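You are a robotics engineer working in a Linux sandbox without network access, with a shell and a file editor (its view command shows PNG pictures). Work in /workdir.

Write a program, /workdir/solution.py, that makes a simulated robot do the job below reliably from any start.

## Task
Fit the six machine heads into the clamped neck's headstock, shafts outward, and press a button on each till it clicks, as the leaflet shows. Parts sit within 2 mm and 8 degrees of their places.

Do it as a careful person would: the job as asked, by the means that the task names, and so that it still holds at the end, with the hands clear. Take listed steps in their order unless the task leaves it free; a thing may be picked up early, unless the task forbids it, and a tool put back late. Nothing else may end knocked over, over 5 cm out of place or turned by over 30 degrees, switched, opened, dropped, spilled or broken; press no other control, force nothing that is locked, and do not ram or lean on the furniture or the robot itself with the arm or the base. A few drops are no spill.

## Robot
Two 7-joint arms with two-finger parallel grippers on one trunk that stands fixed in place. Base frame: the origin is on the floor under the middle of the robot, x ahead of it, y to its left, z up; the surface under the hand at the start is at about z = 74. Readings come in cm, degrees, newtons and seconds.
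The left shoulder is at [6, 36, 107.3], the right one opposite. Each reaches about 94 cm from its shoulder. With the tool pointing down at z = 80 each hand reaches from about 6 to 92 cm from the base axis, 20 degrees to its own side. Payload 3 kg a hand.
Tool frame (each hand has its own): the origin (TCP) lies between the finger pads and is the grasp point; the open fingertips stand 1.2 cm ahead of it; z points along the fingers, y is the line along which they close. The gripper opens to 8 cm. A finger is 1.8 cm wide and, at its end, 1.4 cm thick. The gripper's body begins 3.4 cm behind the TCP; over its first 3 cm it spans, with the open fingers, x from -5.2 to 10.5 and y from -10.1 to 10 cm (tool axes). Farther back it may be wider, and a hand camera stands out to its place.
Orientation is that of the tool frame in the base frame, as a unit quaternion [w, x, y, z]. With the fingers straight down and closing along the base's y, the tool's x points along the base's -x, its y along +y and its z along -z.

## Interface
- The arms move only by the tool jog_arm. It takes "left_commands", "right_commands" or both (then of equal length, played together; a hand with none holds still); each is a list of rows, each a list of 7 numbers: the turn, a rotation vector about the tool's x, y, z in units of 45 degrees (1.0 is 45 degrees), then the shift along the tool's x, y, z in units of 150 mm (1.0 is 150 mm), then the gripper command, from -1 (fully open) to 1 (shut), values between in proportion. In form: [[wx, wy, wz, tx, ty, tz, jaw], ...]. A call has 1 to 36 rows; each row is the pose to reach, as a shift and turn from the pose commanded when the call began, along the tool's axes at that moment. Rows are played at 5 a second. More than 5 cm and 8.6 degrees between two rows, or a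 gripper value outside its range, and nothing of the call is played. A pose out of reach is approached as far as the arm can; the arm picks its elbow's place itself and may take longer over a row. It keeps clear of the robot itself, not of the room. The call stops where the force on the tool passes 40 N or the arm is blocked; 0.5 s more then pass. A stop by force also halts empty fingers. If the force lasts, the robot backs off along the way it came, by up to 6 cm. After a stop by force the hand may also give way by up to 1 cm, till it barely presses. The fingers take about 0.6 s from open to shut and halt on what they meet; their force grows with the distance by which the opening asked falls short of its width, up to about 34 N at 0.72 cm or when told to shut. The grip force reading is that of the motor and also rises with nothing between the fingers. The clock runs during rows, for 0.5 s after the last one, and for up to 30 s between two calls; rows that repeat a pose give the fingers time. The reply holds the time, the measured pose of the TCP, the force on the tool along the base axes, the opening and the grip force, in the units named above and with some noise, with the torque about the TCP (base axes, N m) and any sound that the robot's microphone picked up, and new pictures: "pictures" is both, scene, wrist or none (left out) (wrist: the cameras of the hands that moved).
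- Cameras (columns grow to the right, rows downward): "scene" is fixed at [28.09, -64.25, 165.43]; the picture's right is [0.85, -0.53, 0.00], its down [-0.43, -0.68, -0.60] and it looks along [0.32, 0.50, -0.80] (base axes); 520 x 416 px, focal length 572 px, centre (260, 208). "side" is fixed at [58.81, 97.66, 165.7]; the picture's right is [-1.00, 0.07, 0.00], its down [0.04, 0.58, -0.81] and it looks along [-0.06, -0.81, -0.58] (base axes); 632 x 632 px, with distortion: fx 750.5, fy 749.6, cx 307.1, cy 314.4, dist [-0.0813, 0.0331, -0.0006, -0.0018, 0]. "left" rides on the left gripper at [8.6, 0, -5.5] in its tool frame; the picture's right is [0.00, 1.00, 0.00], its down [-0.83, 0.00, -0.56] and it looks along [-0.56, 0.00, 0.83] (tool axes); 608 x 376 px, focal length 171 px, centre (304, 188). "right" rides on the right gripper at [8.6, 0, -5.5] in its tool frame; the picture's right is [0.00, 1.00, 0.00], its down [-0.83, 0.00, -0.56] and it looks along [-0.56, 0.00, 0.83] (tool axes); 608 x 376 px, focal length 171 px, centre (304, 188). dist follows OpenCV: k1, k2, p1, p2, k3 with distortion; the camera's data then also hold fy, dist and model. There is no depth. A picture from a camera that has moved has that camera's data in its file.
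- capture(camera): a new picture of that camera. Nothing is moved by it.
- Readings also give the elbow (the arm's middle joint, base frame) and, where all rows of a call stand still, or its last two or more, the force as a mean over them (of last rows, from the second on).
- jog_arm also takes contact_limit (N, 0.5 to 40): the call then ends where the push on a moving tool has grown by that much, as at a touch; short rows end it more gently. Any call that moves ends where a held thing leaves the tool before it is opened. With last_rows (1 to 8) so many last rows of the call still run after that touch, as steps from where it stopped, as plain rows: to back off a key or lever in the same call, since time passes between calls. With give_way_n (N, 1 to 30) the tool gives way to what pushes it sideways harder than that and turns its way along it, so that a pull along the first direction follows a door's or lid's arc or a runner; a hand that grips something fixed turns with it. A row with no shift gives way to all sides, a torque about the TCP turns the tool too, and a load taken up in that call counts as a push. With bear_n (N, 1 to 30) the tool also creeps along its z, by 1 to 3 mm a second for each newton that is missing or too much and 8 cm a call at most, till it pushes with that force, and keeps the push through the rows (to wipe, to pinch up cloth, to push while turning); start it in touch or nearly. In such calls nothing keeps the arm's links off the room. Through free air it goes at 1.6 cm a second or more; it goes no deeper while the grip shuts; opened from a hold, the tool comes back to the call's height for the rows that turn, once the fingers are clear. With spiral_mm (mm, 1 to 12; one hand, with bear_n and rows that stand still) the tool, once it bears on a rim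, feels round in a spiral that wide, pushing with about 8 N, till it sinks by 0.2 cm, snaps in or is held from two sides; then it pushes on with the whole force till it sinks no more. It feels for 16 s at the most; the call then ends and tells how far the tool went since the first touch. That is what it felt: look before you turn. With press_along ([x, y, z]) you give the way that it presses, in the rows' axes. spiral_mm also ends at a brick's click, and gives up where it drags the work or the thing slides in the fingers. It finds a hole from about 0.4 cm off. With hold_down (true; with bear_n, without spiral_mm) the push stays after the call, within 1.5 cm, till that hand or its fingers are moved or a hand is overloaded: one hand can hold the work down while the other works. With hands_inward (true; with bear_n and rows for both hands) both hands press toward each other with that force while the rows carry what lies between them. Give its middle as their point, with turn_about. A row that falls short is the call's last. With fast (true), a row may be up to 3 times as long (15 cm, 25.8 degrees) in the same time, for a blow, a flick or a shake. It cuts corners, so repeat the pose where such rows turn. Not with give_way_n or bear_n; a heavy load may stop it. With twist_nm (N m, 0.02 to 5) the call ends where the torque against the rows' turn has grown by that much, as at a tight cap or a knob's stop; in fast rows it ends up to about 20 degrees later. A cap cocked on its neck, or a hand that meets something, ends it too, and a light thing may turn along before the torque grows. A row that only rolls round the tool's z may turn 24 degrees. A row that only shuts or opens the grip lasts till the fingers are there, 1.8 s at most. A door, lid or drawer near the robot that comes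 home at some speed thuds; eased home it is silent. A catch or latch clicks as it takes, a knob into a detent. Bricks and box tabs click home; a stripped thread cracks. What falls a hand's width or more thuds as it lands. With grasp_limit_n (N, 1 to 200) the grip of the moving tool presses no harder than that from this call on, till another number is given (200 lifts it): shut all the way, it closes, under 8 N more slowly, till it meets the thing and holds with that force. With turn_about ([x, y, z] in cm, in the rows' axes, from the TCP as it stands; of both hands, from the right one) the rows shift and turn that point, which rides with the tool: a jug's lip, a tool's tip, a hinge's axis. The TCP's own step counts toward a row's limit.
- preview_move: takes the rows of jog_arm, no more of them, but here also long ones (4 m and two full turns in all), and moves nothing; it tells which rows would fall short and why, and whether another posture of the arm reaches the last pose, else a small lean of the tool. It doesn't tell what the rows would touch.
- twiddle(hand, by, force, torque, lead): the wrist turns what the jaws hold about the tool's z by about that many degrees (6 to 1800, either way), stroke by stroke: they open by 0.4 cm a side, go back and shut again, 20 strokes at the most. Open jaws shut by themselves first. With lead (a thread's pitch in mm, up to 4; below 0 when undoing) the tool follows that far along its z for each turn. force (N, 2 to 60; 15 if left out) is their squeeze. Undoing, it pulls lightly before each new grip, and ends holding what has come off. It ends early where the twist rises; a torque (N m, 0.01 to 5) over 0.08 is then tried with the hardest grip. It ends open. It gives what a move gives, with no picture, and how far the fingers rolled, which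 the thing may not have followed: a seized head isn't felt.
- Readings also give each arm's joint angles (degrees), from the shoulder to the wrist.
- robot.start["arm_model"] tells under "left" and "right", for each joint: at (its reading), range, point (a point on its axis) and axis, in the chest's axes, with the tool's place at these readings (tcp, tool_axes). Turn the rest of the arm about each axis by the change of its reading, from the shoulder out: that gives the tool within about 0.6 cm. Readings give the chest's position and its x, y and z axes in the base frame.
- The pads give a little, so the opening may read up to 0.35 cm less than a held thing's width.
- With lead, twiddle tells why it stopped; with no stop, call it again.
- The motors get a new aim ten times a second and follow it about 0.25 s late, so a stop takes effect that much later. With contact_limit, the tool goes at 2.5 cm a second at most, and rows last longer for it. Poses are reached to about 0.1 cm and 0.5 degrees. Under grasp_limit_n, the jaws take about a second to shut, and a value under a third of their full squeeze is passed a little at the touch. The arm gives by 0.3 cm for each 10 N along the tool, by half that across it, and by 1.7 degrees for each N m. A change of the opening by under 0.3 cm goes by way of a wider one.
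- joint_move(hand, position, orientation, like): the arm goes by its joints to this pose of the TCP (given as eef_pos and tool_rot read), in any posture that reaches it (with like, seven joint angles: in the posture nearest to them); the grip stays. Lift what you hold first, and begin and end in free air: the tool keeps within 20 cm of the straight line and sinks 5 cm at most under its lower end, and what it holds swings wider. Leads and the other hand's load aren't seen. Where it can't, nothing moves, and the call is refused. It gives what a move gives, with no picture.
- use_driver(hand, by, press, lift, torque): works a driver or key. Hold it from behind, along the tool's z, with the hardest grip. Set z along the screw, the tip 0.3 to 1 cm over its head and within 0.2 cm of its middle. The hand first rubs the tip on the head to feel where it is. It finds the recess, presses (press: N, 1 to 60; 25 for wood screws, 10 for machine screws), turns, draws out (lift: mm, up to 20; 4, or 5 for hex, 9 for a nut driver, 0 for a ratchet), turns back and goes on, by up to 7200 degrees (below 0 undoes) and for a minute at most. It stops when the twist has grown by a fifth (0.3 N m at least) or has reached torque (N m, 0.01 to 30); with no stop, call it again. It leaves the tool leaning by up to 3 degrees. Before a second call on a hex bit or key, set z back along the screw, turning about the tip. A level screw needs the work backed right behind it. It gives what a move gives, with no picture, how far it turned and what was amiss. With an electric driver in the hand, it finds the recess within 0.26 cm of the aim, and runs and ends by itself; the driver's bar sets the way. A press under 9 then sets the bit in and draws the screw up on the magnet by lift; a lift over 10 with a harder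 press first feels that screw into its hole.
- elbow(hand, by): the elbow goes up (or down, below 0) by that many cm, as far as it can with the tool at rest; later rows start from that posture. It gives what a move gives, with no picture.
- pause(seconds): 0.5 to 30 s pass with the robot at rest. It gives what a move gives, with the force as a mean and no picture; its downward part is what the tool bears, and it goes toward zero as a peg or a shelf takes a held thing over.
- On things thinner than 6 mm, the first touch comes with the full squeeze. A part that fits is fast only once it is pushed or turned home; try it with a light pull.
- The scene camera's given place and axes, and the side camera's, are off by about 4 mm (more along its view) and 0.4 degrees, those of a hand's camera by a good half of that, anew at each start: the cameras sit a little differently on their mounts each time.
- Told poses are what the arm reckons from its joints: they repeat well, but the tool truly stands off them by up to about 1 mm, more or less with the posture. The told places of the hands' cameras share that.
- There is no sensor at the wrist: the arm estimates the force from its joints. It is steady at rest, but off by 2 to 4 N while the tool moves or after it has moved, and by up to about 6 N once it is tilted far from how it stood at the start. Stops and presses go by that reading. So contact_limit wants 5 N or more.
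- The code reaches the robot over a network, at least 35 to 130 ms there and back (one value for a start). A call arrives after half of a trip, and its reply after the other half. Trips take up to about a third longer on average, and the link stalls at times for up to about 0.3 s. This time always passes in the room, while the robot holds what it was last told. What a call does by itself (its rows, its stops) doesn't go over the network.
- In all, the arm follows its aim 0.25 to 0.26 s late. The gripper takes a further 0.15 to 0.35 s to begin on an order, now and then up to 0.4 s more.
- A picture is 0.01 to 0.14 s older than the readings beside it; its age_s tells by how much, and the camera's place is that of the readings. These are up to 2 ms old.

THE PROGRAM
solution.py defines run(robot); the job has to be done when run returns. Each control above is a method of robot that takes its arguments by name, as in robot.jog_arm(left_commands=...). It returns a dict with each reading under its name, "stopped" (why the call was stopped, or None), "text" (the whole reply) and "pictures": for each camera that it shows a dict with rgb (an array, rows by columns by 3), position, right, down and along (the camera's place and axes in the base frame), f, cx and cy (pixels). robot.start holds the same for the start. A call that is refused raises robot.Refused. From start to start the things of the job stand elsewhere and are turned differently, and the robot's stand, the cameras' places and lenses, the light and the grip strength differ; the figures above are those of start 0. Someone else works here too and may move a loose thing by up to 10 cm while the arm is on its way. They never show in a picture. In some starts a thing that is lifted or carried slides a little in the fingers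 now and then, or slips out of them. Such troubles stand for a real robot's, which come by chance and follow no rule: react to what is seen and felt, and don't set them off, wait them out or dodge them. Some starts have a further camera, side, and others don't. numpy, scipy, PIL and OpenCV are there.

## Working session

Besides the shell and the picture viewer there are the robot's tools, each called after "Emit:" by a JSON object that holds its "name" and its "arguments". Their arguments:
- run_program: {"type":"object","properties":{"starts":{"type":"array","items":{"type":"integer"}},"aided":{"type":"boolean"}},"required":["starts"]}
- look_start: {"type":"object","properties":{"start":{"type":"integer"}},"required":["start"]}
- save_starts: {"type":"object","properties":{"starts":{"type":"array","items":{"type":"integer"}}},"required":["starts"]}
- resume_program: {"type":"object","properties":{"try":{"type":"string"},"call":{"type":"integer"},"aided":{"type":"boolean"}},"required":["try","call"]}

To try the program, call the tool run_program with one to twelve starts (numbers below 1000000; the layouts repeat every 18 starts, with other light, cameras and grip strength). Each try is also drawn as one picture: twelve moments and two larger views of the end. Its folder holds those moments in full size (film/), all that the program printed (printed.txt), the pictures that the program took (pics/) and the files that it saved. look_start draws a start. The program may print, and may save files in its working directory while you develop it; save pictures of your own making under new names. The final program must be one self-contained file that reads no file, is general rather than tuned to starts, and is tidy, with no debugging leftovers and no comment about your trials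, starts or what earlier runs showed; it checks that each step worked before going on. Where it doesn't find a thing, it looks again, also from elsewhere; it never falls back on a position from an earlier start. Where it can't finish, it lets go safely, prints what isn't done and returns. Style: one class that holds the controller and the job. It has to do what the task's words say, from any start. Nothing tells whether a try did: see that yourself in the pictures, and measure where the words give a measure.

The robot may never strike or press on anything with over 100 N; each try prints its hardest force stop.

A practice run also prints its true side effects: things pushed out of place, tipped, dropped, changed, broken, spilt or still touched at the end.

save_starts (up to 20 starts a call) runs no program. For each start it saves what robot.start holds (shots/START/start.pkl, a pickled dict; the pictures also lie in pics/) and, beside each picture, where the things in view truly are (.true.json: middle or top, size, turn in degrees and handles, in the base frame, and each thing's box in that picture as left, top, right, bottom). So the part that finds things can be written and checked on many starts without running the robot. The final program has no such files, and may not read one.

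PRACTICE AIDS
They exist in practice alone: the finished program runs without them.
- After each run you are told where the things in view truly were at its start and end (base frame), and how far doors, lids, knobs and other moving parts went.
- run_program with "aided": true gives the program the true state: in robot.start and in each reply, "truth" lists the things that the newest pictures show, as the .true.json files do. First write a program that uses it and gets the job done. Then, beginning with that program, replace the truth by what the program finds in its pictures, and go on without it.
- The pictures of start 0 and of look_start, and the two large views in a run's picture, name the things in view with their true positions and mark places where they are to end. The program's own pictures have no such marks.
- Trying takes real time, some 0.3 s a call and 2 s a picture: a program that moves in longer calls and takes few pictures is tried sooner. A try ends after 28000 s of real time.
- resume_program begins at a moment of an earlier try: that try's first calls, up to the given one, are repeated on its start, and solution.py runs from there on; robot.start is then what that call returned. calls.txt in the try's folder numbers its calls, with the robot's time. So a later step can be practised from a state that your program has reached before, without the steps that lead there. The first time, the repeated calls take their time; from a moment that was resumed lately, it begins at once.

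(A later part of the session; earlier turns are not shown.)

```bash
cd /workdir && cat dev/hooks.py && cat dev/build.sh && ls dev runs
```

```text
# ======================= dev hooks =======================
import pickle as _pk, sys as _sys, time as _time, traceback as _tb
np.set_printoptions(precision=2, suppress=True, linewidth=200)
class Dev(MachineHeadJob):
    n = 0; truth = None; calls = 0
    def take(self, reply):
        if reply.get('truth'): self.truth = reply['truth']
        return super().take(reply)
    def who(self):
        f = _sys._getframe(2); names = []
        while f and len(names) < 2:
            if f.f_code.co_name not in ('move', 'jog', 'look', 'w', '<genexpr>', 'fit', 'fit_turned'): names.append(f.f_code.co_name)
            f = f.f_back
        return '<'.join(names)
    def jog(self, rows, hand='left', **limits):
        try: super().jog(rows, hand, **limits)
        finally:
            self.calls += 1
            r = self.reply
            extra = [l for l in r['text'].split('\n') if l and not l.startswith(('left_', 'right_', 'chest', 't:', 'left joints', 'right joints'))]
            print(f"  j{self.calls} t{r['t']:.0f} {self.who()} n{len(rows)}", self.place, angles(self.frame).round(1), 'F', np.round(r.get('left_mean force', r['left_force']), 1), 'op', r['left_opening'], r['stopped'] or '', extra or '')
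    def move(self, *stops, **kw):
        e = super().move(*stops, **kw)
        if kw.get('hand', 'left') == 'left': print('      miss', self.place - stops[-1][0])
        return e
    def look(self):
        cap = self.robot.capture; box = {}
        class R:
            def capture(_, **kw): box['r'] = cap(**kw); return box['r']
        real, self.robot = self.robot, R()
        try: v = super().look()
        finally: self.robot = real
        self.calls += 1
        if box['r'].get('truth'): self.truth = box['r']['truth']
        self.n += 1; v.name = f'v{self.n:03d}_{self.who().split("<")[0]}'
        d = {k: x for k, x in vars(v).items() if k not in ('edges', 'sharp', 'wide', 'rgb')}
        d.update(rgb=v.rgb.astype(np.uint8), truth=self.truth, held=self.held, centre_=self.centre, neck=self.neck, mount=self.mount)
        _pk.dump(d, open(v.name + '.pkl', 'wb')); print('  LOOK', v.name, 'call', self.calls)
        return v
    def versus(self, solids, f):
        head = any(solids[0] is s for s in HEAD)
        if not self.truth: return ''
        c = f.origin + f.frame @ ((.89, 0, -.63) if head else (1.1, 0, 0))
        ts = [t for t in self.truth if ('head' if head else 'button') in t['name']]
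        if not ts: return ''
        t = min(ts, key=lambda t: norm(t['centre'] - c))
        return f"| est-true {(c - t['centre']) @ upright(angles(f.frame)[0])} yaw {(angles(f.frame)[0] - t['yaw'] - 90 + 90) % 180 - 90:.0f} tilt {t['tilt']} span {t['foot_top_z'][1] - t['foot_top_z'][0]:.1f}"
    def fit(self, view, solids, *a, **k):
        f = super().fit(view, solids, *a, **k)
        if _sys._getframe(1).f_code.co_name != '<genexpr>': print('  FIT', self.who(), f'{f.score:.2f}', f.change, self.versus(solids, f))
        return f
    def fit_turned(self, view, solids, *a, **k):
        f = super().fit_turned(view, solids, *a, **k)
        print('  FITT', self.who(), f'{f.score:.2f}', f.change, angles(f.frame).round(1), self.versus(solids, f))
        return f
    def button_on_shaft(self, seat):
        b = super().button_on_shaft(seat); print('  SHAFT', seat.name, b and {k: round(float(x), 2) for k, x in vars(b).items()}, self.near(seat, 'button')); return b
    def near(self, seat, name):
        ts = [t for t in self.truth or [] if name in t['name'] and norm(t['centre'] - seat.origin - seat.frame[:, 0] * (3.4 if name == 'button' else .9)) < 2.5]
        return [((t['centre'] - seat.origin) @ seat.frame, t['yaw'], t['tilt'], t['foot_top_z']) for t in ts]
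    def hole_pattern(self, *a, **k):
        r = super().hole_pattern(*a, **k); print('HOLES', r); return r
    def adjust(self, *a):
        r = super().adjust(*a); print('NECK', r[0][:4], r[0][4:7], np.degrees(r[0][7:10]), r[0][10:], round(r[1], 2)); return r
    def survey(self, kind, *a):
        r = super().survey(kind, *a); print('SURVEY', kind.name, [(p.origin.round(1).tolist(), round(angles(p.frame)[0])) for p in self.stock[kind.name]]); return r
    def attempt(self, step, seat, *a, **k):
        print('STEP', step.__name__, seat.name, 'call', self.calls); return super().attempt(step, seat, *a, **k)
def run(robot):
    job = Dev(robot)
    try: job.run()
    except Exception: print('CRASH', _tb.format_exc())
    print('END', [(int(s.head), int(s.button)) for s in job.seats], 't', job.reply['t'], 'cpu', round(_time.process_time()))
    print('\n' * 3000)
cd /workdir; cat src/job.py dev/hooks.py > solution.py; python3 -c "import solution"; rm -rf __pycache__
dev:
ba.py
base.py
build.sh
exp1.py
geo.py
hooks.py
mont.py
rect.py
slips.py
t.py
v0.py
vis.py

runs:
002_start0
003_start0
004_start0
005_start0
006_start0
007_start0
008_start0
009_start0
009_start1
009_start2
009_start3
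010_start10
010_start11
010_start12
010_start13
010_start14
010_start15
010_start4
010_start5
010_start6
010_start7
010_start8
010_start9
011_start0
012_start0
013_start1
```

```bash
cd /workdir && sed -n 290,425p src/job.py
```

```text
            pixels = self.project(view, origins[:, None] + points @ frames.transpose(0, 2, 1))
            return (self.sample(edges, pixels) * normals).sum(2).mean(1)

        spread, best = np.array(spread, float), np.zeros(6)
        for stage, width in enumerate([1, 0.35, 0.18, 0.09, 0.045, 0.02]):
            changes = np.clip(best + width * spread * SAMPLES[:200 if stage else tries], -spread, spread)
            merit = scores(view.wide if stage < 2 else view.sharp, changes)
            merit = merit - (pull * (changes / np.maximum(spread, 1e-9)) ** 2).sum(1)
            best = changes[merit.argmax()]
        origins, frames = poses(best[None])
        return SimpleNamespace(origin=origins[0], frame=frames[0], change=best, merit=merit.max(),
                               score=scores(view.edges, best[None])[0])

    def fit_turned(self, view, solids, origin, frame, yaws, spread, pivot=(0, 0, 0), **options):
        """The best of fits begun at several turns about the part's z."""
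        frames = [frame @ upright(yaw) for yaw in yaws]
        return max((self.fit(view, solids, origin + (frame - f) @ np.array(pivot, float), f, spread, pivot, **options)
                    for f in frames), key=lambda found: found.merit)

    @staticmethod
    def nearest_in_line(view, seen, expected):
        """A picture gives no depth: the point on the line of sight that is nearest to the expected one."""
        ray = (seen - view.eye) / norm(seen - view.eye)
        return seen + ray * ((expected - seen) @ ray)

    # ------------------------------------------------------------------ the headstock

    def hole_pattern(self, view, height, half=30.0, cell=0.125):
        """Six dark spots on red wood: their score, middle and yaw."""
        steps = np.arange(-half, half, cell)
        grid = np.stack(np.broadcast_arrays(view.place[0] + steps[:, None], view.place[1] + steps, height), -1)
        top = self.sample(view.rgb, self.project(view, grid), cv2.INTER_CUBIC)
        radius = np.hypot(*np.mgrid[-8:9, -8:9]) * cell
        inner, ring = (cv2.filter2D(top, -1, (mask / mask.sum()).astype(np.float32))
                       for mask in (radius < 0.35, (radius > 0.7) & (radius < 0.95)))
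        red = np.clip((ring[..., 0] / (ring[..., 1] + 1) - 1.1) / 0.15, 0, 1)
        dark = np.sqrt(cv2.dilate(np.clip(1 - inner[..., 0] / (ring[..., 0] + 1), 0, 0.5) * red, np.ones((3, 3))))
        found = []
        for yaw in np.arange(-90.0, 90.0, 2.0):
            shifts = np.round(HOLES @ upright(yaw).T / cell).astype(int)
            total = cv2.GaussianBlur(sum(np.roll(dark, -s[:2], (0, 1)) for s in shifts) / 6, (0, 0), 0.8)
            found.append((total.max(), grid[np.unravel_index(total.argmax(), total.shape)], yaw))
        return max(found, key=lambda f: f[0])

    def hole_rim(self, view, hole, reach):
        """Pixels of a hole's rim, their outward normals, and the directions in which they lie from its middle."""
        if reach is None:
            u, v = self.project(view, hole).astype(int)
            window = cv2.GaussianBlur(view.rgb[..., 0], (0, 0), 3)[v - 9:v + 10, u - 9:u + 10]
            row, column = np.unravel_index(window.argmin(), window.shape)
            return np.array([[u - 9.0 + column, v - 9.0 + row]] * 2), np.eye(2), np.zeros((2, 3))
        turn = np.linspace(0, 2 * np.pi, 40, endpoint=False)
        spokes = np.stack([np.cos(turn), np.sin(turn), 0 * turn], 1)
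        pixels = self.project(view, hole + 0.5 * spokes)
        normals = (np.roll(pixels, -1, 0) - np.roll(pixels, 1, 0)) @ [[0, -1], [1, 0]]
        normals *= (np.sign(((pixels - pixels.mean(0)) * normals).sum(1)) / norm(normals, axis=1))[:, None]
        steps = np.arange(-reach, reach + 0.01, 0.25)
        profile = self.sample(view.rgb[..., 0], pixels[:, None] + normals[:, None] * steps[:, None], cv2.INTER_CUBIC)
        rise = profile[:, 2:] - profile[:, :-2]
        k = np.clip(rise.argmax(1), 1, rise.shape[1] - 2)
        before, peak, after = (rise[np.arange(len(k)), k + shift] for shift in (-1, 0, 1))
        offset = steps[k + 1] + 0.25 * np.clip(0.5 * (before - after) / np.minimum(before - 2 * peak + after, -1e-6), -1, 1)
        clear = peak > 5
        return (pixels + normals * offset[:, None])[clear], normals[clear], spokes[clear]

    def adjust(self, views, centre, yaw):
        """Solves for the headstock's pose and the camera's mount together; also gives the misfit in pixels."""
        def holes(x):
            return x[:3] + HOLES @ upright(x[3]).T

        def misfit(x, rims):
            places = holes(x)
            for view in views:
                self.mounted(view, x[4:10])
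            return np.concatenate([((self.project(view, places[k] + x[10] * spokes) - pixels) * normals).sum(1)
                                   for view, k, pixels, normals, spokes in rims]
                                  + [0.3 * x[4:7], 20 * x[7:10], 0.1 * (x[10:] - 0.5)])

        x = np.r_[centre, yaw, np.zeros(6), 0.5]
        for reach in (None, 4, 3, 2, 2):
            rims = []
            for view in views:
                self.mounted(view, x[4:10])
                clear = [self.in_sight(view, hole + 1.2 * np.array([X, -X, Y, -Y])).all() for hole in holes(x)]
                rims += [(view, k, *self.hole_rim(view, hole, reach)) for k, hole in enumerate(holes(x)) if clear[k]]
            result = least_squares(misfit, x, loss="soft_l1", f_scale=0.3, x_scale="jac", args=(rims,))
            x = result.x
        return x, np.median(abs(result.fun)) if len(result.fun) > 300 else np.inf

    def find_headstock(self):
        for x, y in ((60, 8), (52, -4), (62, -10), (60, 22), (42, 8)):
            self.move((np.array([x, y, 107.0]), upright(0), 4.0))
            score, centre, yaw = self.hole_pattern(self.look(), 74.0 - TABLE)
            if score < 0.3:
                continue
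            self.centre, self.neck, views = centre, upright(yaw), []
            for offset, turn, pitch in (((2, 0, 9), 0, 0), ((0, 0, 5), 0, 15), ((2, 0, 5), 0, -20),
                                        ((0, -3, 6), -90, 0), ((-4, 0, 5), -180, 0)):
                place, frame = centre + self.neck @ offset, upright(yaw + turn, pitch)
                while self.margin(place, frame) < 0 and norm(place - centre) < 15:
                    place = place + (self.shoulder - place) / 80
                self.move((place, frame, 3.5))
                views.append(self.look())
            solution, misfit = self.adjust(views, centre, yaw)
            if misfit < 0.5:
                self.centre, self.neck, self.mount = solution[:3], upright(solution[3]), solution[4:10]
                self.seats = [SimpleNamespace(name=f"{'far' if hole[0] > 0 else 'near'} hole {k % 3 + 1}",
                                              origin=self.centre + self.neck @ hole,
                                              frame=self.neck @ upright(0 if hole[0] > 0 else 180),
                                              head=False, button=False) for k, hole in enumerate(HOLES)]
                return
            self.rise(107.0 - self.place[2], 4.0)
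        raise Setback("the headstock was not found")

    # ------------------------------------------------------------------ the loose parts

    def pale_spots(self, view, height):
        """Where small pale things lie, if they are at that height."""
        pale = cv2.GaussianBlur(view.rgb[..., [0, 2]].min(2), (0, 0), 1.0)
        size = int(3.5 * view.f / (view.eye[2] - height)) | 1
        ground = cv2.morphologyEx(pale, cv2.MORPH_OPEN, np.ones((size, size), np.uint8))
        around = cv2.medianBlur(pale.astype(np.uint8), size + 8)
        mask = (pale > 1.45 * around + 10) & (pale > ground + 25)
        _, _, stats, middles = cv2.connectedComponentsWithStats(mask.astype(np.uint8))
        spots = []
        for pixel, area in zip(middles[1:], stats[1:, cv2.CC_STAT_AREA]):
            ray = view.axes @ np.r_[(pixel - view.centre) / view.f, 1]
            depth = (height - view.eye[2]) / ray[2]
            if 0 < depth < 70 and 0.4 < area * (depth / view.f) ** 2 < 9:
                spots.append(view.eye + depth * ray)
        return [spot for spot in spots if self.in_sight(view, spot[None])[0]]

    @staticmethod
    def rack(kind, spots):
        """The most spots that stand in two rows of three like these parts in their block, and the parts' yaw."""
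        best = (0.0, [], kind.yaw)
```

```bash
cd /workdir && cat dev/vis.py | sed -n 1,200p; cat dev/mont.py; ls runs/013_start1 | head -120
```

```text
from types import SimpleNamespace
import cv2, pickle, re
import numpy as np
from scipy.spatial.transform import Rotation
from scipy.stats import qmc
np.set_printoptions(precision=2,suppress=True,linewidth=170)
X, Y, Z = np.eye(3)
def turn(axis, degrees):
    return Rotation.from_rotvec(np.multiply(axis, degrees), degrees=True).as_matrix()
def rod(axis, stations, centre=(0, 0, 0)):
    a = np.linspace(0, 2 * np.pi, 24, endpoint=False)
    ring = np.outer(np.cos(a), np.roll(axis, 1)) + np.outer(np.sin(a), np.roll(axis, 2))
    return np.vstack([centre + s * axis + r * ring for s, r in stations])
def slab(corners, low, high):
    return np.array([(x, s * y, z) for x, y in corners for s in (1, -1) for z in (low, high)])
def head(P):
    ax=(0,0,P['az'])
    return [rod(Z,[(P['hz'],P['hr']),(P['dz'],0.65),(P['top'],0.2)]),
      slab([(P['lx'],P['ly']),(-.6,P['ly'])],0,P['lz']),
      rod(X,[(P['cx'],P['cr']),(-.6,P['cr'])],ax),rod(X,[(.6,P['sr']),(P['sx'],P['sr'])],ax),
      rod(X,[(1.5,P['wr']),(P['wx'],P['wr'])],ax),rod(X,[(2,P['tr']),(P['tx'],P['tr'])],ax)],[rod(Z,[(0,P['br']),(P['bz'],P['br']),(P['bz']-.25,.3)]),rod(Z,[(-1,P['pr']),(P['pz'],P['pr'])])]
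HP=dict(az=.72,hr=.95,hz=1.05,dz=1.22,top=1.3,lx=-1.6,ly=.35,lz=.2,cx=-1.15,cr=.45,sr=.48,sx=1.9,wr=.32,wx=2.4,tr=.18,tx=3.4,br=.48,bz=-1.03,pr=.3,pz=-2.6)
def button(P):
    return [slab([(P['x0'],.38),(P['x1'],P['w']),(P['x2'],P['w']),(P['x3']-.1,P['w']-P['k']),(P['x3'],P['y3'])],-P['t'],P['t']),rod(X,[(0,P['r']),(.7,P['r'])])]
BP=dict(x0=.55,x1=.88,x2=1.85,x3=2.2,w=1.08,k=.1,y3=.75,t=.39,r=.38)
DOWN=np.diag([-1.,1,-1])
SAMPLES = 2 * qmc.Halton(6, scramble=False).random(6000) - 1
SAMPLES[0]=0
def make_view(pic,tcp,tool,opening,mount):
    axes=Rotation.from_matrix(np.stack([pic['right'],pic['down'],pic['along']],1)).as_matrix()
    rgb=pic['rgb'].astype(np.float32)
    v=SimpleNamespace(rgb=rgb,f=pic['f'],centre=np.array([pic['cx'],pic['cy']])-.5,
        eye=pic['position']+axes@mount[:3],axes=axes@Rotation.from_rotvec(mount[3:]).as_matrix(),tcp=tcp,tool=tool)
    soft=cv2.GaussianBlur(16*np.sqrt(rgb),(0,0),0.6)
    gx,gy=(cv2.Sobel(soft,-1,*o,scale=1/8) for o in((1,0),(0,1)))
    xx,yy,xy=(gx*gx).mean(2),(gy*gy).mean(2),(gx*gy).mean(2)
    e=xx+yy+C2
    v.edges=np.dstack([xx-yy,2*xy])/e[...,None]
    v.sharp=v.edges*(e[...,None]/100)**.25
    v.wide=cv2.GaussianBlur(v.sharp,(0,0),1.2)
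    v.fingers=[]
    for s in(1,-1):
        for sl in([(1.25,0,1.45),(-.9,0,1.9)],[(0,.9,1.7),(-3.4,1.3,4.6)]):
            pts=np.array([(x,s*(opening/2+y),z) for z,*ys in sl for y in ys for x in(-.92,.92)])
            v.fingers.append(cv2.convexHull(project(v,tcp+pts@tool.T).astype(np.float32))[:,0])
    return v
C2=16.
def project(v,P):
    c=(P-v.eye)@v.axes
    return v.centre+v.f*c[...,:2]/np.maximum(c[...,2:],.1)
def sample(img,uv,kind=cv2.INTER_LINEAR):
    uv=uv.astype(np.float32)
    return cv2.remap(img,uv[...,0],uv[...,1],kind)
def depth_inside(hull,uv):
    d=np.roll(hull,-1,0)-hull; n=np.stack([-d[:,1],d[:,0]],1)/(np.linalg.norm(d,axis=1)[:,None]+1e-9)
    return ((uv[:,None]-hull)*n).sum(2).min(1)
def outline(v,solids,origin,axes,floor=-np.inf,spacing=1.5):
    rims=[]
    for s in solids:
        uv=project(v,origin+s@axes.T).astype(np.float32)
        i=cv2.convexHull(uv,returnPoints=False)[:,0]
        rims.append((s[i],uv[i]))
    pts,nrm=[],[]
    for k,(rim,uv) in enumerate(rims):
        d=np.roll(uv,-1,0)-uv; run=np.r_[0,np.cumsum(np.linalg.norm(d,axis=1))]
        at=np.arange(spacing/2,run[-1],spacing); i=np.searchsorted(run,at)-1; t=((at-run[i])/np.diff(run)[i])[:,None]
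        p=rim[i]+t*(np.roll(rim,-1,0)-rim)[i]; px=uv[i]+t*d[i]
        keep=((origin+p@axes.T)[:,2]>floor)&(px>1).all(1)&(px<(606,322)).all(1)
        for j,(_,o) in enumerate(rims):
            if j!=k: keep&=depth_inside(o,px)<0
        for o in v.fingers: keep&=depth_inside(o,px)<-1
        a=2*np.arctan2(d[i,0],-d[i,1])
        pts.append(p[keep]); nrm.append(np.stack([np.cos(a),np.sin(a)],1)[keep])
    return np.vstack(pts),np.vstack(nrm)
def poses(origin,axes,x):
    return origin+x[...,:3]@axes.T,axes@Rotation.from_rotvec(x[...,3:],degrees=True).as_matrix()
def match(v,field,rim,o,R):
    pts,nrm=rim
    if len(pts)<8: return np.zeros(len(o))
    return (sample(getattr(v,field),project(v,o[:,None]+pts@R.transpose(0,2,1)))*nrm).sum(2).mean(1)
def fit(views,solids,origin,axes,spread,floor=-np.inf,n=2000,rounds=7):
    spread=np.array(spread,float); best=np.zeros(6); width=spread.copy()
    for k in range(rounds):
        rims=[outline(v,solids,*poses(origin,axes,best),floor) for v in views]
        x=np.clip(best+width*SAMPLES[:n if k==0 else 250],-spread,spread)
        s=sum(match(v,'wide' if k<2 else 'sharp',r,*poses(origin,axes,x)) for v,r in zip(views,rims))
        best=x[s.argmax()]; width=width*(.35 if k==0 else .5)
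    o,R=poses(origin,axes,best[None])
    return SimpleNamespace(origin=o[0],axes=R[0],shift=best,score=np.mean([match(v,'edges',r,o,R)[0] for v,r in zip(views,rims)]),sharp=s.max()/len(views))
# ---- dev helpers
def q2R(q): return Rotation.from_quat([q[1],q[2],q[3],q[0]]).as_matrix()
def mount(d):
    l=[l for l in open(d+'/printed.txt') if l.startswith('ALL neck')][0]
    a=[np.array(x.split(),float) for x in re.findall(r'\[([^\]]*)\]',l)]
    return a[0],np.r_[a[1],np.radians(a[2])]
def load(f,M,op):
    p=pickle.load(open(f,'rb')); v=make_view(p,np.array(p['left_pos']),q2R(p['left_rot']),op,M); v.truth=p['truth']; return v
def draw(v,solids,origin,axes,floor=-np.inf,half=45,s=4,txt='',at=None):
    c=project(v,origin if at is None else at).round().astype(int); x0,y0=c-half
    im=cv2.warpAffine(v.rgb,np.array([[s,0,-x0*s+(s-1)/2],[0,s,-y0*s+(s-1)/2]],float),(2*half*s,2*half*s),flags=cv2.INTER_CUBIC).clip(0,255).astype(np.uint8)
    T=lambda uv:((uv-(x0,y0))*s+(s-1)/2).round().astype(np.int32)
    for u in T(project(v,origin+outline(v,solids,origin,axes,floor)[0]@axes.T)): cv2.circle(im,tuple(map(int,u)),1,(0,255,255),-1)
    for h in v.fingers: cv2.polylines(im,[T(h)],True,(255,255,0),1)
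    cv2.putText(im,txt,(3,12),0,.42,(255,255,0),1)
    return im
def sheet(ims,cols,out='/workdir/view/a.png'):
    ims=ims+[0*ims[0]]*(-len(ims)%cols)
    cv2.imwrite(out,np.vstack([np.hstack(ims[i:i+cols]) for i in range(0,len(ims),cols)])[...,::-1])
RUNS=[f'/workdir/runs/009_start{k}' for k in range(4)]+[f'/workdir/runs/010_start{k}' for k in(4,7,8,9,10,11,12,13,14,15)]
def yaw(R): return np.degrees(np.arctan2(R[1,0],R[0,0]))
HP.update({'az':.7,'hr':.97,'hz':1.08,'dz':1.27,'top':1.35,'lx':-1.55,'ly':.355,'lz':.29,'cx':-1.12,'cr':.445,'sr':.445,'sx':1.86,'wr':.33,'wx':2.33,'tr':.19,'tx':3.33})
BP.update({'x0':.58,'x1':.81,'x2':1.87,'x3':2.2,'w':1.07,'y3':.82,'t':.4,'r':.4})
H,POST=head(HP); B=button(BP)
from scipy.spatial import ConvexHull
def solid(points): return SimpleNamespace(points=points,planes=np.unique(ConvexHull(points).equations.round(5),axis=0))
def hides(s,points,eye,margin):
    a=points@s.planes[:,:3].T+s.planes[:,3]-margin
    b=(eye-points)@s.planes[:,:3].T
    t=-a/np.where(abs(b)<1e-9,1e-9,b)
    return np.where(b<0,t,0).max(1).clip(0)<np.where(b>=0,t,1).min(1)
FINGER=[solid(np.array([(x,y,z) for z,*ys in sl for y in ys for x in(-.9,.9)])) for sl in([(1.25,0,1.45),(-.9,0,1.9)],[(0,.9,1.7),(-3.4,1.3,4.6)])]
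_mv=make_view
def make_view(pic,tcp,tool,opening,mount):
    v=_mv(pic,tcp,tool,opening,mount); v.opening=opening; return v
def outline(v,solids,origin,axes,floor=-np.inf,spacing=1.5):
    pts,nrm=[],[]; eye=(v.eye-origin)@axes
    for s in solids:
        uv=project(v,origin+s.points@axes.T).astype(np.float32)
        i=cv2.convexHull(uv,returnPoints=False)[:,0]; rim,uv=s.points[i],uv[i]
        d=np.roll(uv,-1,0)-uv; run=np.r_[0,np.cumsum(np.linalg.norm(d,axis=1))]
        at=np.arange(spacing/2,run[-1],spacing); i=np.searchsorted(run,at)-1; t=((at-run[i])/np.diff(run)[i])[:,None]
        p=rim[i]+t*(np.roll(rim,-1,0)-rim)[i]
        keep=np.ones(len(p),bool)
        for o in solids:
            if o is not s: keep&=~hides(o,p,eye,0.01)
        a=2*np.arctan2(d[i,0],-d[i,1])
        pts.append(p[keep]); nrm.append(np.stack([np.cos(a),np.sin(a)],1)[keep])
    pts,nrm=np.vstack(pts),np.vstack(nrm); w=origin+pts@axes.T; px=project(v,w)
    keep=(w[:,2]>floor)&(px>1).all(1)&(px<(606,322)).all(1)
    for side in(1,-1):
        loc=lambda q:((q-v.tcp)@v.tool)*(1,side,1)-(0,v.opening/2,0)
        for f in FINGER: keep&=~hides(f,loc(w),loc(v.eye),0.05)
    return pts[keep],nrm[keep]
def fit(views,solids,origin,axes,spread,floor=-np.inf,n=2000,rounds=7,pull=0.0):
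    spread=np.array(spread,float); best=np.zeros(6); width=spread.copy()
    for k in range(rounds):
        rims=[outline(v,solids,*poses(origin,axes,best),floor) for v in views]
        x=np.clip(best+width*SAMPLES[:n if k==0 else 250],-spread,spread)
        s=sum(match(v,'wide' if k<2 else 'sharp',r,*poses(origin,axes,x)) for v,r in zip(views,rims))/len(views)
        s=s-(pull*(x/np.maximum(spread,1e-9))**2).sum(1)
        best=x[s.argmax()]; width=width*(.35 if k==0 else .5)
    o,R=poses(origin,axes,best[None])
    return SimpleNamespace(origin=o[0],axes=R[0],shift=best,score=np.mean([match(v,'edges',r,o,R)[0] for v,r in zip(views,rims)]),sharp=s.max())
def S_(l,piv=0): return [solid(s-piv) for s in l]
HOUS=[rod(Z,[(0,.95),(1.05,.95)])]
def rv(R): return Rotation.from_matrix(R).as_rotvec(degrees=True)
def onto(v,uv,z):
    ray=v.axes@np.r_[(uv-v.centre)/v.f,1]
    return v.eye+ray*(z-v.eye[2])/ray[2]
def pale_spots(v,z):
    pale=cv2.GaussianBlur(v.rgb[...,[0,2]].min(2),(0,0),1.0)
    size=int(3.5*v.f/(v.eye[2]-z))|1
    ground=cv2.morphologyEx(pale,cv2.MORPH_OPEN,np.ones((size,size),np.uint8))
    around=cv2.medianBlur(pale.astype(np.uint8),size+8)
    mask=(pale>1.45*around+10)&(pale>ground+25)
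    n,lab,st,cen=cv2.connectedComponentsWithStats(mask.astype(np.uint8))
    out=[]
    for k in range(1,n):
        p=onto(v,cen[k],z); d=(p-v.eye)@v.axes[:,2]
        area=st[k,4]*(d/v.f)**2
        if d>0 and .4<area<9: out.append(p)
    return out
import sys,pickle
from PIL import Image, ImageDraw
def load(f):
    if f.endswith('.pkl'): return Image.fromarray(pickle.load(open(f,'rb'))['rgb'])
    return Image.open(f).convert('RGB')
def mont(files,out,cols=2,scale=1.0,crop=None):
    ims=[load(f) for f in files]
    if crop: ims=[i.crop(crop) for i in ims]
    ims=[i.resize((int(i.width*scale),int(i.height*scale)),Image.LANCZOS) for i in ims]
    w=max(i.width for i in ims);h=max(i.height for i in ims)
    W=Image.new('RGB',(w*cols,h*((len(ims)+cols-1)//cols)))
    for k,i in enumerate(ims):
        ImageDraw.Draw(i).text((3,3),files[k].split('/')[-1],fill=(255,255,0))
        W.paste(i,((k%cols)*w,(k//cols)*h))
    W.save(out)
if __name__=='__main__':
    out,cols,scale,crop=sys.argv[1],int(sys.argv[2]),float(sys.argv[3]),sys.argv[4]
    mont(sys.argv[5:],out,cols,scale,None if crop=='-' else tuple(map(int,crop.split(','))))
calls.txt
film
film.png
pics
printed.txt
solution.py
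v001_find_headstock.pkl
v002_find_headstock.pkl
v003_find_headstock.pkl
v004_find_headstock.pkl
v005_find_headstock.pkl
v006_find_headstock.pkl
v007_survey.pkl
v008_close_look.pkl
v009_head_in_hand.pkl
v010_head_in_seat.pkl
v011_close_look.pkl
v012_head_in_hand.pkl
v013_head_in_seat.pkl
v014_close_look.pkl
v015_head_in_hand.pkl
v016_head_in_seat.pkl
v017_close_look.pkl
v018_head_in_hand.pkl
v019_head_in_seat.pkl
v020_close_look.pkl
v021_head_in_hand.pkl
v022_head_in_seat.pkl
v023_close_look.pkl
v024_head_in_hand.pkl
v025_head_in_seat.pkl
v026_head_in_seat.pkl
v027_survey.pkl
v028_close_look.pkl
v029_close_look.pkl
v030_close_look.pkl
v031_thread_button.pkl
v032_thread_button.pkl
v033_button_on_shaft.pkl
v034_button_on_shaft.pkl
v035_button_on_shaft.pkl
v036_close_look.pkl
v037_thread_button.pkl
v038_button_on_shaft.pkl
v039_button_on_shaft.pkl
v040_button_on_shaft.pkl
v041_close_look.pkl
v042_close_look.pkl
v043_close_look.pkl
v044_thread_button.pkl
v045_button_on_shaft.pkl
v046_button_on_shaft.pkl
v047_button_on_shaft.pkl
v048_close_look.pkl
v049_thread_button.pkl
v050_button_on_shaft.pkl
v051_button_on_shaft.pkl
v052_button_on_shaft.pkl
v053_close_look.pkl
v054_close_look.pkl
v055_close_look.pkl
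v056_survey.pkl
v057_survey.pkl
v058_survey.pkl
v059_survey.pkl
v060_survey.pkl
v061_close_look.pkl
v062_survey.pkl
v063_survey.pkl
v064_survey.pkl
v065_survey.pkl
v066_survey.pkl
v067_close_look.pkl
v068_close_look.pkl
v069_close_look.pkl
v070_survey.pkl
v071_survey.pkl
v072_survey.pkl
v073_survey.pkl
v074_survey.pkl
v075_close_look.pkl
v076_survey.pkl
v077_survey.pkl
v078_survey.pkl
v079_survey.pkl
v080_survey.pkl
v081_close_look.pkl
v082_survey.pkl
v083_survey.pkl
v084_survey.pkl
v085_survey.pkl
v086_survey.pkl
v087_close_look.pkl
v088_survey.pkl
v089_survey.pkl
v090_survey.pkl
v091_survey.pkl
v092_survey.pkl
v093_close_look.pkl
v094_survey.pkl
v095_survey.pkl
v096_survey.pkl
v097_survey.pkl
v098_survey.pkl
v099_close_look.pkl
v100_survey.pkl
v101_survey.pkl
v102_survey.pkl
v103_survey.pkl
v104_survey.pkl
v105_close_look.pkl
v106_survey.pkl
v107_survey.pkl
v108_survey.pkl
v109_survey.pkl
v110_survey.pkl
v111_close_look.pkl
v112_survey.pkl
v113_survey.pkl
v114_survey.pkl
```

```bash
cd /workdir && python3 dev/mont.py view/a.png 3 2 180,130,430,330 runs/013_start1/v031*.pkl runs/013_start1/v032*.pkl runs/013_start1/v033*.pkl runs/013_start1/v038*.pkl runs/013_start1/v045*.pkl runs/013_start1/v050*.pkl; grep -v '^$' runs/013_start1/printed.txt | sed -n '/STEP fit_button far hole 1/,/STEP fit_button far hole 2/p' | cut -c1-220 | head -130
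```

```text
STEP fit_button far hole 1 call 109
  j110 t194 travel<survey n24 [63.61 22.8  99.5 ] [-22.3  -0.2   0. ] F [ 0.1  0.9 -0.1] op 2.58  
  j111 t196 travel<survey n6 [ 65.55  24.97 101.29] [ 0.3 -0.   0.1] F [ 0.6  0.3 -0.6] op 2.58  
      miss [-0.04 -0.05  0.07]
  LOOK v027_survey call 112
SURVEY button [([65.8, 26.3, 76.3], -99), ([66.6, 31.4, 76.3], -99), ([65.0, 21.2, 76.3], -99), ([71.0, 25.5, 76.3], -99), ([71.8, 30.6, 76.3], -99), ([70.2, 20.4, 76.3], -99)]
  j113 t201 travel<close_look n21 [65.54 24.87 81.94] [-98.8   0.1  -0.1] F [-0.3  1.2 -0.1] op 2.2  
      miss [-0.04 -0.06  0.07]
  LOOK v028_close_look call 114
  FITT close_look<fetch 0.81 [-0.35  0.01  0.    0.    0.    0.58] [81.9  0.   0. ] | est-true [-0.55 -0.01  0.02] yaw -88 tilt 90 span 2.2
  FIT close_look<fetch 0.81 [ 0.    0.01  0.    0.    0.   -0.92] | est-true [-0.55 -0.    0.02] yaw -89 tilt 90 span 2.2
  j115 t207 travel<close_look n25 [63.62 24.91 88.16] [58.7  0.   0. ] F [0.1 1.1 0. ] op 2.2  
  j116 t209 travel<close_look n8 [65.56 24.95 81.95] [80.6  0.   0. ] F [ 0.3  1.4 -1.3] op 2.2  
      miss [-0.    0.01  0.08]
  LOOK v029_close_look call 117
  FITT close_look<fetch 0.82 [-0.32  0.01  0.    0.    0.   -0.36] [-99.4   0.    0. ] | est-true [0.03 0.01 0.02] yaw -89 tilt 90 span 2.2
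  FIT close_look<fetch 0.83 [-0.   -0.    0.    0.    0.    0.05] | est-true [0.03 0.01 0.02] yaw -89 tilt 90 span 2.2
  j118 t215 travel<close_look n25 [63.58 24.91 88.18] [-77.1   0.1  -0.1] F [-0.6  1.2 -0.3] op 2.2  
  j119 t217 travel<close_look n8 [65.59 24.9  81.87] [-99.    0.1   0.1] F [ 0.5  0.6 -0.1] op 2.2  
      miss [ 0.03  0.01 -0.  ]
  LOOK v030_close_look call 120
  FITT close_look<fetch 0.82 [-0.02 -0.02  0.    0.    0.    0.32] [-99.   0.   0.] | est-true [ 0.01 -0.02  0.02] yaw -89 tilt 90 span 2.2
  FIT close_look<fetch 0.82 [-0.01  0.    0.    0.    0.    0.14] | est-true [-0.   -0.02  0.02] yaw -89 tilt 90 span 2.2
  j121 t219 settle<grasp n4 [65.51 24.86 79.24] [-99.    0.1   0.1] F [ 0.6  1.3 -0.5] op 2.2  
      miss [-0.03 -0.07 -0.03]
  j122 t220 grasp<fetch n6 [65.59 24.95 77.38] [-98.9  -0.3  -0.3] F [-1.1  1.4 -0.5] op 2.2  
      miss [0.05 0.02 0.01]
  j123 t222 set_fingers<grasp n2 [65.59 24.95 77.38] [-98.9  -0.3  -0.3] F [-1.1  1.2 -0.6] op 0.75  
  j124 t223 fetch<fit_button n3 [65.49 24.97 78.91] [-98.9  -0.3  -0.3] F [ 0.3  1.3 -1.3] op 0.75  
      miss [-0.1   0.02  0.03]
  j125 t229 travel<thread_button n25 [73.43 -0.89 84.48] [ 0.6 -0.7 -0.2] F [ 0.7  0.  -0.1] op 0.75  
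      miss [ 0.11  0.04 -0.  ]
  j126 t230 settle<thread_button n4 [73.3  -0.96 81.99] [ 0.5 -0.3  0.2] F [0.1 1.7 0.5] op 0.75  
      miss [-0.02 -0.03  0.01]
  LOOK v031_thread_button call 127
  FIT thread_button<fit_button 0.68 [ 0.   -0.02  0.    0.    0.   -0.75] | est-true [ 0.04  0.   -0.01] yaw 1 tilt 90 span 4.0
  FIT thread_button<fit_button 0.71 [ 0.01  0.02  0.    0.   -0.17  0.  ] | est-true [ 0.06 -0.04  0.04] yaw 63 tilt 90 span 2.2
  j128 t231 settle<thread_button n2 [72.97 -1.02 81.96] [-0.  -0.3  0.2] F [1.  1.7 0.4] op 0.75  
      miss [-0.    0.01 -0.02]
  j129 t234 thread_button<fit_button n11 [72.48 -0.86 82.38] [ 0.5 -0.7 -0.5] F [12.2 -0.1  3.3] op 0.75  
      miss [0.46 0.17 0.4 ]
  j130 t235 settle<thread_button n2 [72.82 -1.08 81.54] [ 0.5 -0.   0.2] F [-0.6  0.6 -0.7] op 0.75  
      miss [-0.5  -0.15 -0.44]
  j131 t236 settle<thread_button n2 [73.35 -0.93 82.05] [ 0.  -0.5 -0.1] F [-1.   1.4 -1.3] op 0.75  
      miss [0.03 0.   0.07]
  LOOK v032_thread_button call 132
  FIT thread_button<fit_button 0.68 [ 0.02 -0.05  0.    0.    0.   -2.1 ] | est-true [ 0.05 -0.04 -0.01] yaw 0 tilt 90 span 3.9
  FIT thread_button<fit_button 0.69 [0.01 0.01 0.   0.   0.16 0.  ] | est-true [ 0.02 -0.02 -0.01] yaw -84 tilt 90 span 2.3
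  j133 t237 settle<thread_button n2 [72.96 -1.19 82.03] [ 0.6 -0.   0.2] F [ 0.3  1.6 -1.7] op 0.75  
      miss [-0.01 -0.07 -0.06]
  j134 t238 settle<thread_button n2 [73.04 -1.12 82.11] [ 0.5 -0.5 -0.1] F [-0.4  0.9 -1.6] op 0.75  
      miss [0.07 0.   0.02]
  j135 t239 settle<thread_button n2 [72.97 -1.09 82.08] [ 0.  -0.3 -0.1] F [ 0.5  1.  -1.8] op 0.75  
      miss [ 0.    0.03 -0.01]
  j136 t242 thread_button<fit_button n11 [72.03 -1.09 82.09] [ 0.6 -0.3 -0.1] F [ 0.5  1.8 -1.1] op 0.75  
      miss [0.01 0.04 0.  ]
  j137 t243 set_fingers<thread_button n2 [71.99 -1.11 82.07] [ 0.6 -0.3 -0.1] F [ 0.4  1.5 -0.8] op 1.97  
  j138 t245 rise<thread_button n4 [71.95 -1.1  84.3 ] [ 0.6 -0.3 -0.1] F [-0.3  1.1 -1.1] op 1.97  
      miss [-0.04  0.01  0.03]
  j139 t246 settle<level_button n4 [72.04 -3.25 83.96] [0.5 0.1 0.2] F [ 0.8  1.8 -0.9] op 0.0  
      miss [-0.03 -0.01  0.04]
  j140 t252 level_button<press_button n25 [72.05 -0.99 83.22] [ 0.2 -0.1 -0. ] F [-0.5  0.2 -1.7] op 0.0  
      miss [-0.   -0.05 -0.  ]
  j141 t254 press_button<fit_button n7 [74.49 -0.91 81.66] [ 0.1 -0.1 -0. ] F [-0.6  0.5 -0.3] op 0.0  
      miss [ 0.02  0.02 -0.01]
  LOOK v033_button_on_shaft call 142
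  SHAFT far hole 1 None [(array([ 3.56, -0.15,  0.68]), -92.0, 91, [80.5, 81.3])]
  j143 t255 rise<press_button n4 [74.5  -0.9  84.09] [ 0.1 -0.1 -0. ] F [ 1.1  2.4 -1.3] op 0.0  
      miss [ 0.01  0.01 -0.07]
  j144 t257 settle<level_button n5 [72.09 -3.27 83.97] [ 0.7 -0.1  0.1] F [ 1.6  1.7 -0.5] op 0.0  
      miss [ 0.02 -0.03  0.05]
  j145 t262 level_button<press_button n25 [72.03 -0.97 83.25] [ 0.2 -0.1 -0. ] F [ 0.7  1.3 -1.5] op 0.0  
      miss [-0.02 -0.03  0.03]
  j146 t264 press_button<fit_button n7 [74.49 -0.9  81.68] [ 0.1  0.3 -0.3] F [-0.2  1.2 -0.2] op 0.0  
      miss [0.02 0.03 0.01]
  LOOK v034_button_on_shaft call 147
  SHAFT far hole 1 None [(array([ 3.56, -0.15,  0.68]), -92.0, 91, [80.5, 81.3])]
  j148 t266 rise<press_button n4 [74.5  -0.88 84.14] [ 0.1  0.3 -0.3] F [-0.7  1.  -2.1] op 0.0  
      miss [ 0.01  0.02 -0.04]
  j149 t268 settle<level_button n5 [72.05 -3.26 83.84] [ 0.5 -0.   0.1] F [1.6 1.6 0. ] op 0.0  
      miss [-0.02 -0.02 -0.08]
  j150 t273 level_button<press_button n25 [72.01 -0.96 83.31] [ 0.6 -0.   0.1] F [-0.2  0.6 -0.2] op 0.0  
      miss [-0.04 -0.02  0.09]
  j151 t275 press_button<fit_button n7 [74.52 -0.94 81.69] [0.1 0.1 0.1] F [-0.2  0.2 -0.6] op 0.0  
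      miss [ 0.05 -0.01  0.02]
  LOOK v035_button_on_shaft call 152
  SHAFT far hole 1 None [(array([ 3.56, -0.15,  0.68]), -92.0, 91, [80.5, 81.3])]
  j153 t277 rise<press_button n4 [74.52 -0.89 84.12] [0.1 0.1 0.1] F [-0.5  1.1 -2.4] op 0.0  
      miss [ 0.    0.05 -0.07]
far hole 1: no level button is seen on the shaft
  j154 t279 rise<attempt n6 [74.51 -0.94 88.13] [0.1 0.1 0.1] F [ 0.1  0.5 -1.1] op 0.0  
      miss [-0.01 -0.05  0.01]
  j155 t284 travel<close_look n23 [66.31 30.1  81.79] [-98.9   0.    0. ] F [ 0.3  0.6 -1.7] op 2.2  
      miss [-0.06  0.04 -0.08]
  LOOK v036_close_look call 156
  FITT close_look<fetch 0.84 [-0.01  0.07  0.    0.    0.   -0.19] [-98.9   0.    0. ] | est-true [-0.05  0.07  0.02] yaw -88 tilt 90 span 2.2
  FIT close_look<fetch 0.84 [0.   0.   0.   0.   0.   0.19] | est-true [-0.05  0.07  0.02] yaw -88 tilt 90 span 2.2
  j157 t286 settle<grasp n4 [66.48 30.01 79.32] [-98.4   0.    0. ] F [ 0.1 -0.1 -1.7] op 2.2  
      miss [ 0.04 -0.05  0.05]
  j158 t287 settle<grasp n2 [66.42 30.11 79.21] [-98.9   0.    0. ] F [-0.3 -0.5 -1.7] op 2.2  
      miss [-0.02  0.05 -0.06]
  j159 t288 settle<grasp n2 [66.47 30.01 79.33] [-98.9   0.    0.2] F [ 0.2  0.1 -1.4] op 2.2  
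      miss [ 0.03 -0.05  0.06]
  j160 t290 grasp<fetch n6 [66.44 30.06 77.35] [-98.4   0.    0. ] F [ 1.6  1.7 -0.3] op 2.2  
      miss [ 0.    0.   -0.02]
  j161 t291 set_fingers<grasp n2 [66.44 30.07 77.35] [-98.4   0.    0. ] F [ 1.3  1.5 -0.3] op 0.75  
  j162 t292 fetch<fit_button n3 [66.38 30.07 78.9 ] [-98.4   0.    0. ] F [ 2.4  1.8 -1.5] op 0.75  
      miss [-0.06  0.    0.05]
  j163 t298 travel<thread_button n25 [73.41 -0.95 84.45] [-0.   0.1 -0.1] F [-0.3  0.5 -0.4] op 0.75  
      miss [ 0.07 -0.02  0.  ]
  j164 t299 settle<thread_button n4 [73.51 -0.94 82.17] [ 0.6 -0.1 -0.1] F [3.7 1.4 2.1] op 0.75  
      miss [ 0.17 -0.01  0.22]
  j165 t300 settle<thread_button n2 [73.44 -0.92 82.07] [ 0.7 -0.3 -0.2] F [6.6 0.7 3.5] op 0.75  
      miss [0.1  0.01 0.12]
  j166 t301 settle<thread_button n2 [73.43 -0.89 82.03] [ 0.3 -0.2  0.3] F [10.3  0.   3.8] op 0.75  
      miss [0.09 0.04 0.08]
  LOOK v037_thread_button call 167
  FIT thread_button<fit_button 0.52 [ 0.24 -0.06  0.    0.    0.   -2.81] | est-true [ 0.27  0.05 -0.01] yaw 1 tilt 99 span 4.7
  FIT thread_button<fit_button 0.50 [ 0.02 -0.02  0.    0.    1.58  0.  ] | est-true [-0.01 -0.   -0.03] yaw 66 tilt 89 span 2.2
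  j168 t302 settle<thread_button n2 [73.37 -1.05 82.12] [ 0.5 -0.7 -0.1] F [16.1  0.5  2.7] op 0.75  
      miss [0.28 0.1  0.05]
  j169 t304 settle<thread_button n2 [73.23 -1.1  82.17] [ 0.3 -0.1 -0. ] F [19.4  0.   4. ] op 0.78  
      miss [0.14 0.05 0.1 ]
  j170 t304 settle<thread_button n2 [73.18 -1.13 82.13] [ 0.5 -0.2 -0. ] F [19.9  0.6  5.3] op 0.75  
      miss [0.09 0.02 0.06]
  j171 t307 thread_button<fit_button n12 [71.95 -1.35 82.33] [ 0.3  0.5 -0.3] F [14.1 -1.6  9.7] op 0.78  
      miss [-0.19 -0.2   0.26]
  j172 t310 set_fingers<thread_button n2 [72.03 -1.39 82.49] [ 0.3  0.5 -0.3] F [ 0.8  1.5 -0.1] op 1.97  ['heard: thud']
  j173 t311 rise<thread_button n4 [71.29 -1.31 83.67] [-0.2  1.5 -0. ] F [ 0.6  1.7 -0.6] op 1.97  
      miss [-0.74  0.08 -1.02]
```

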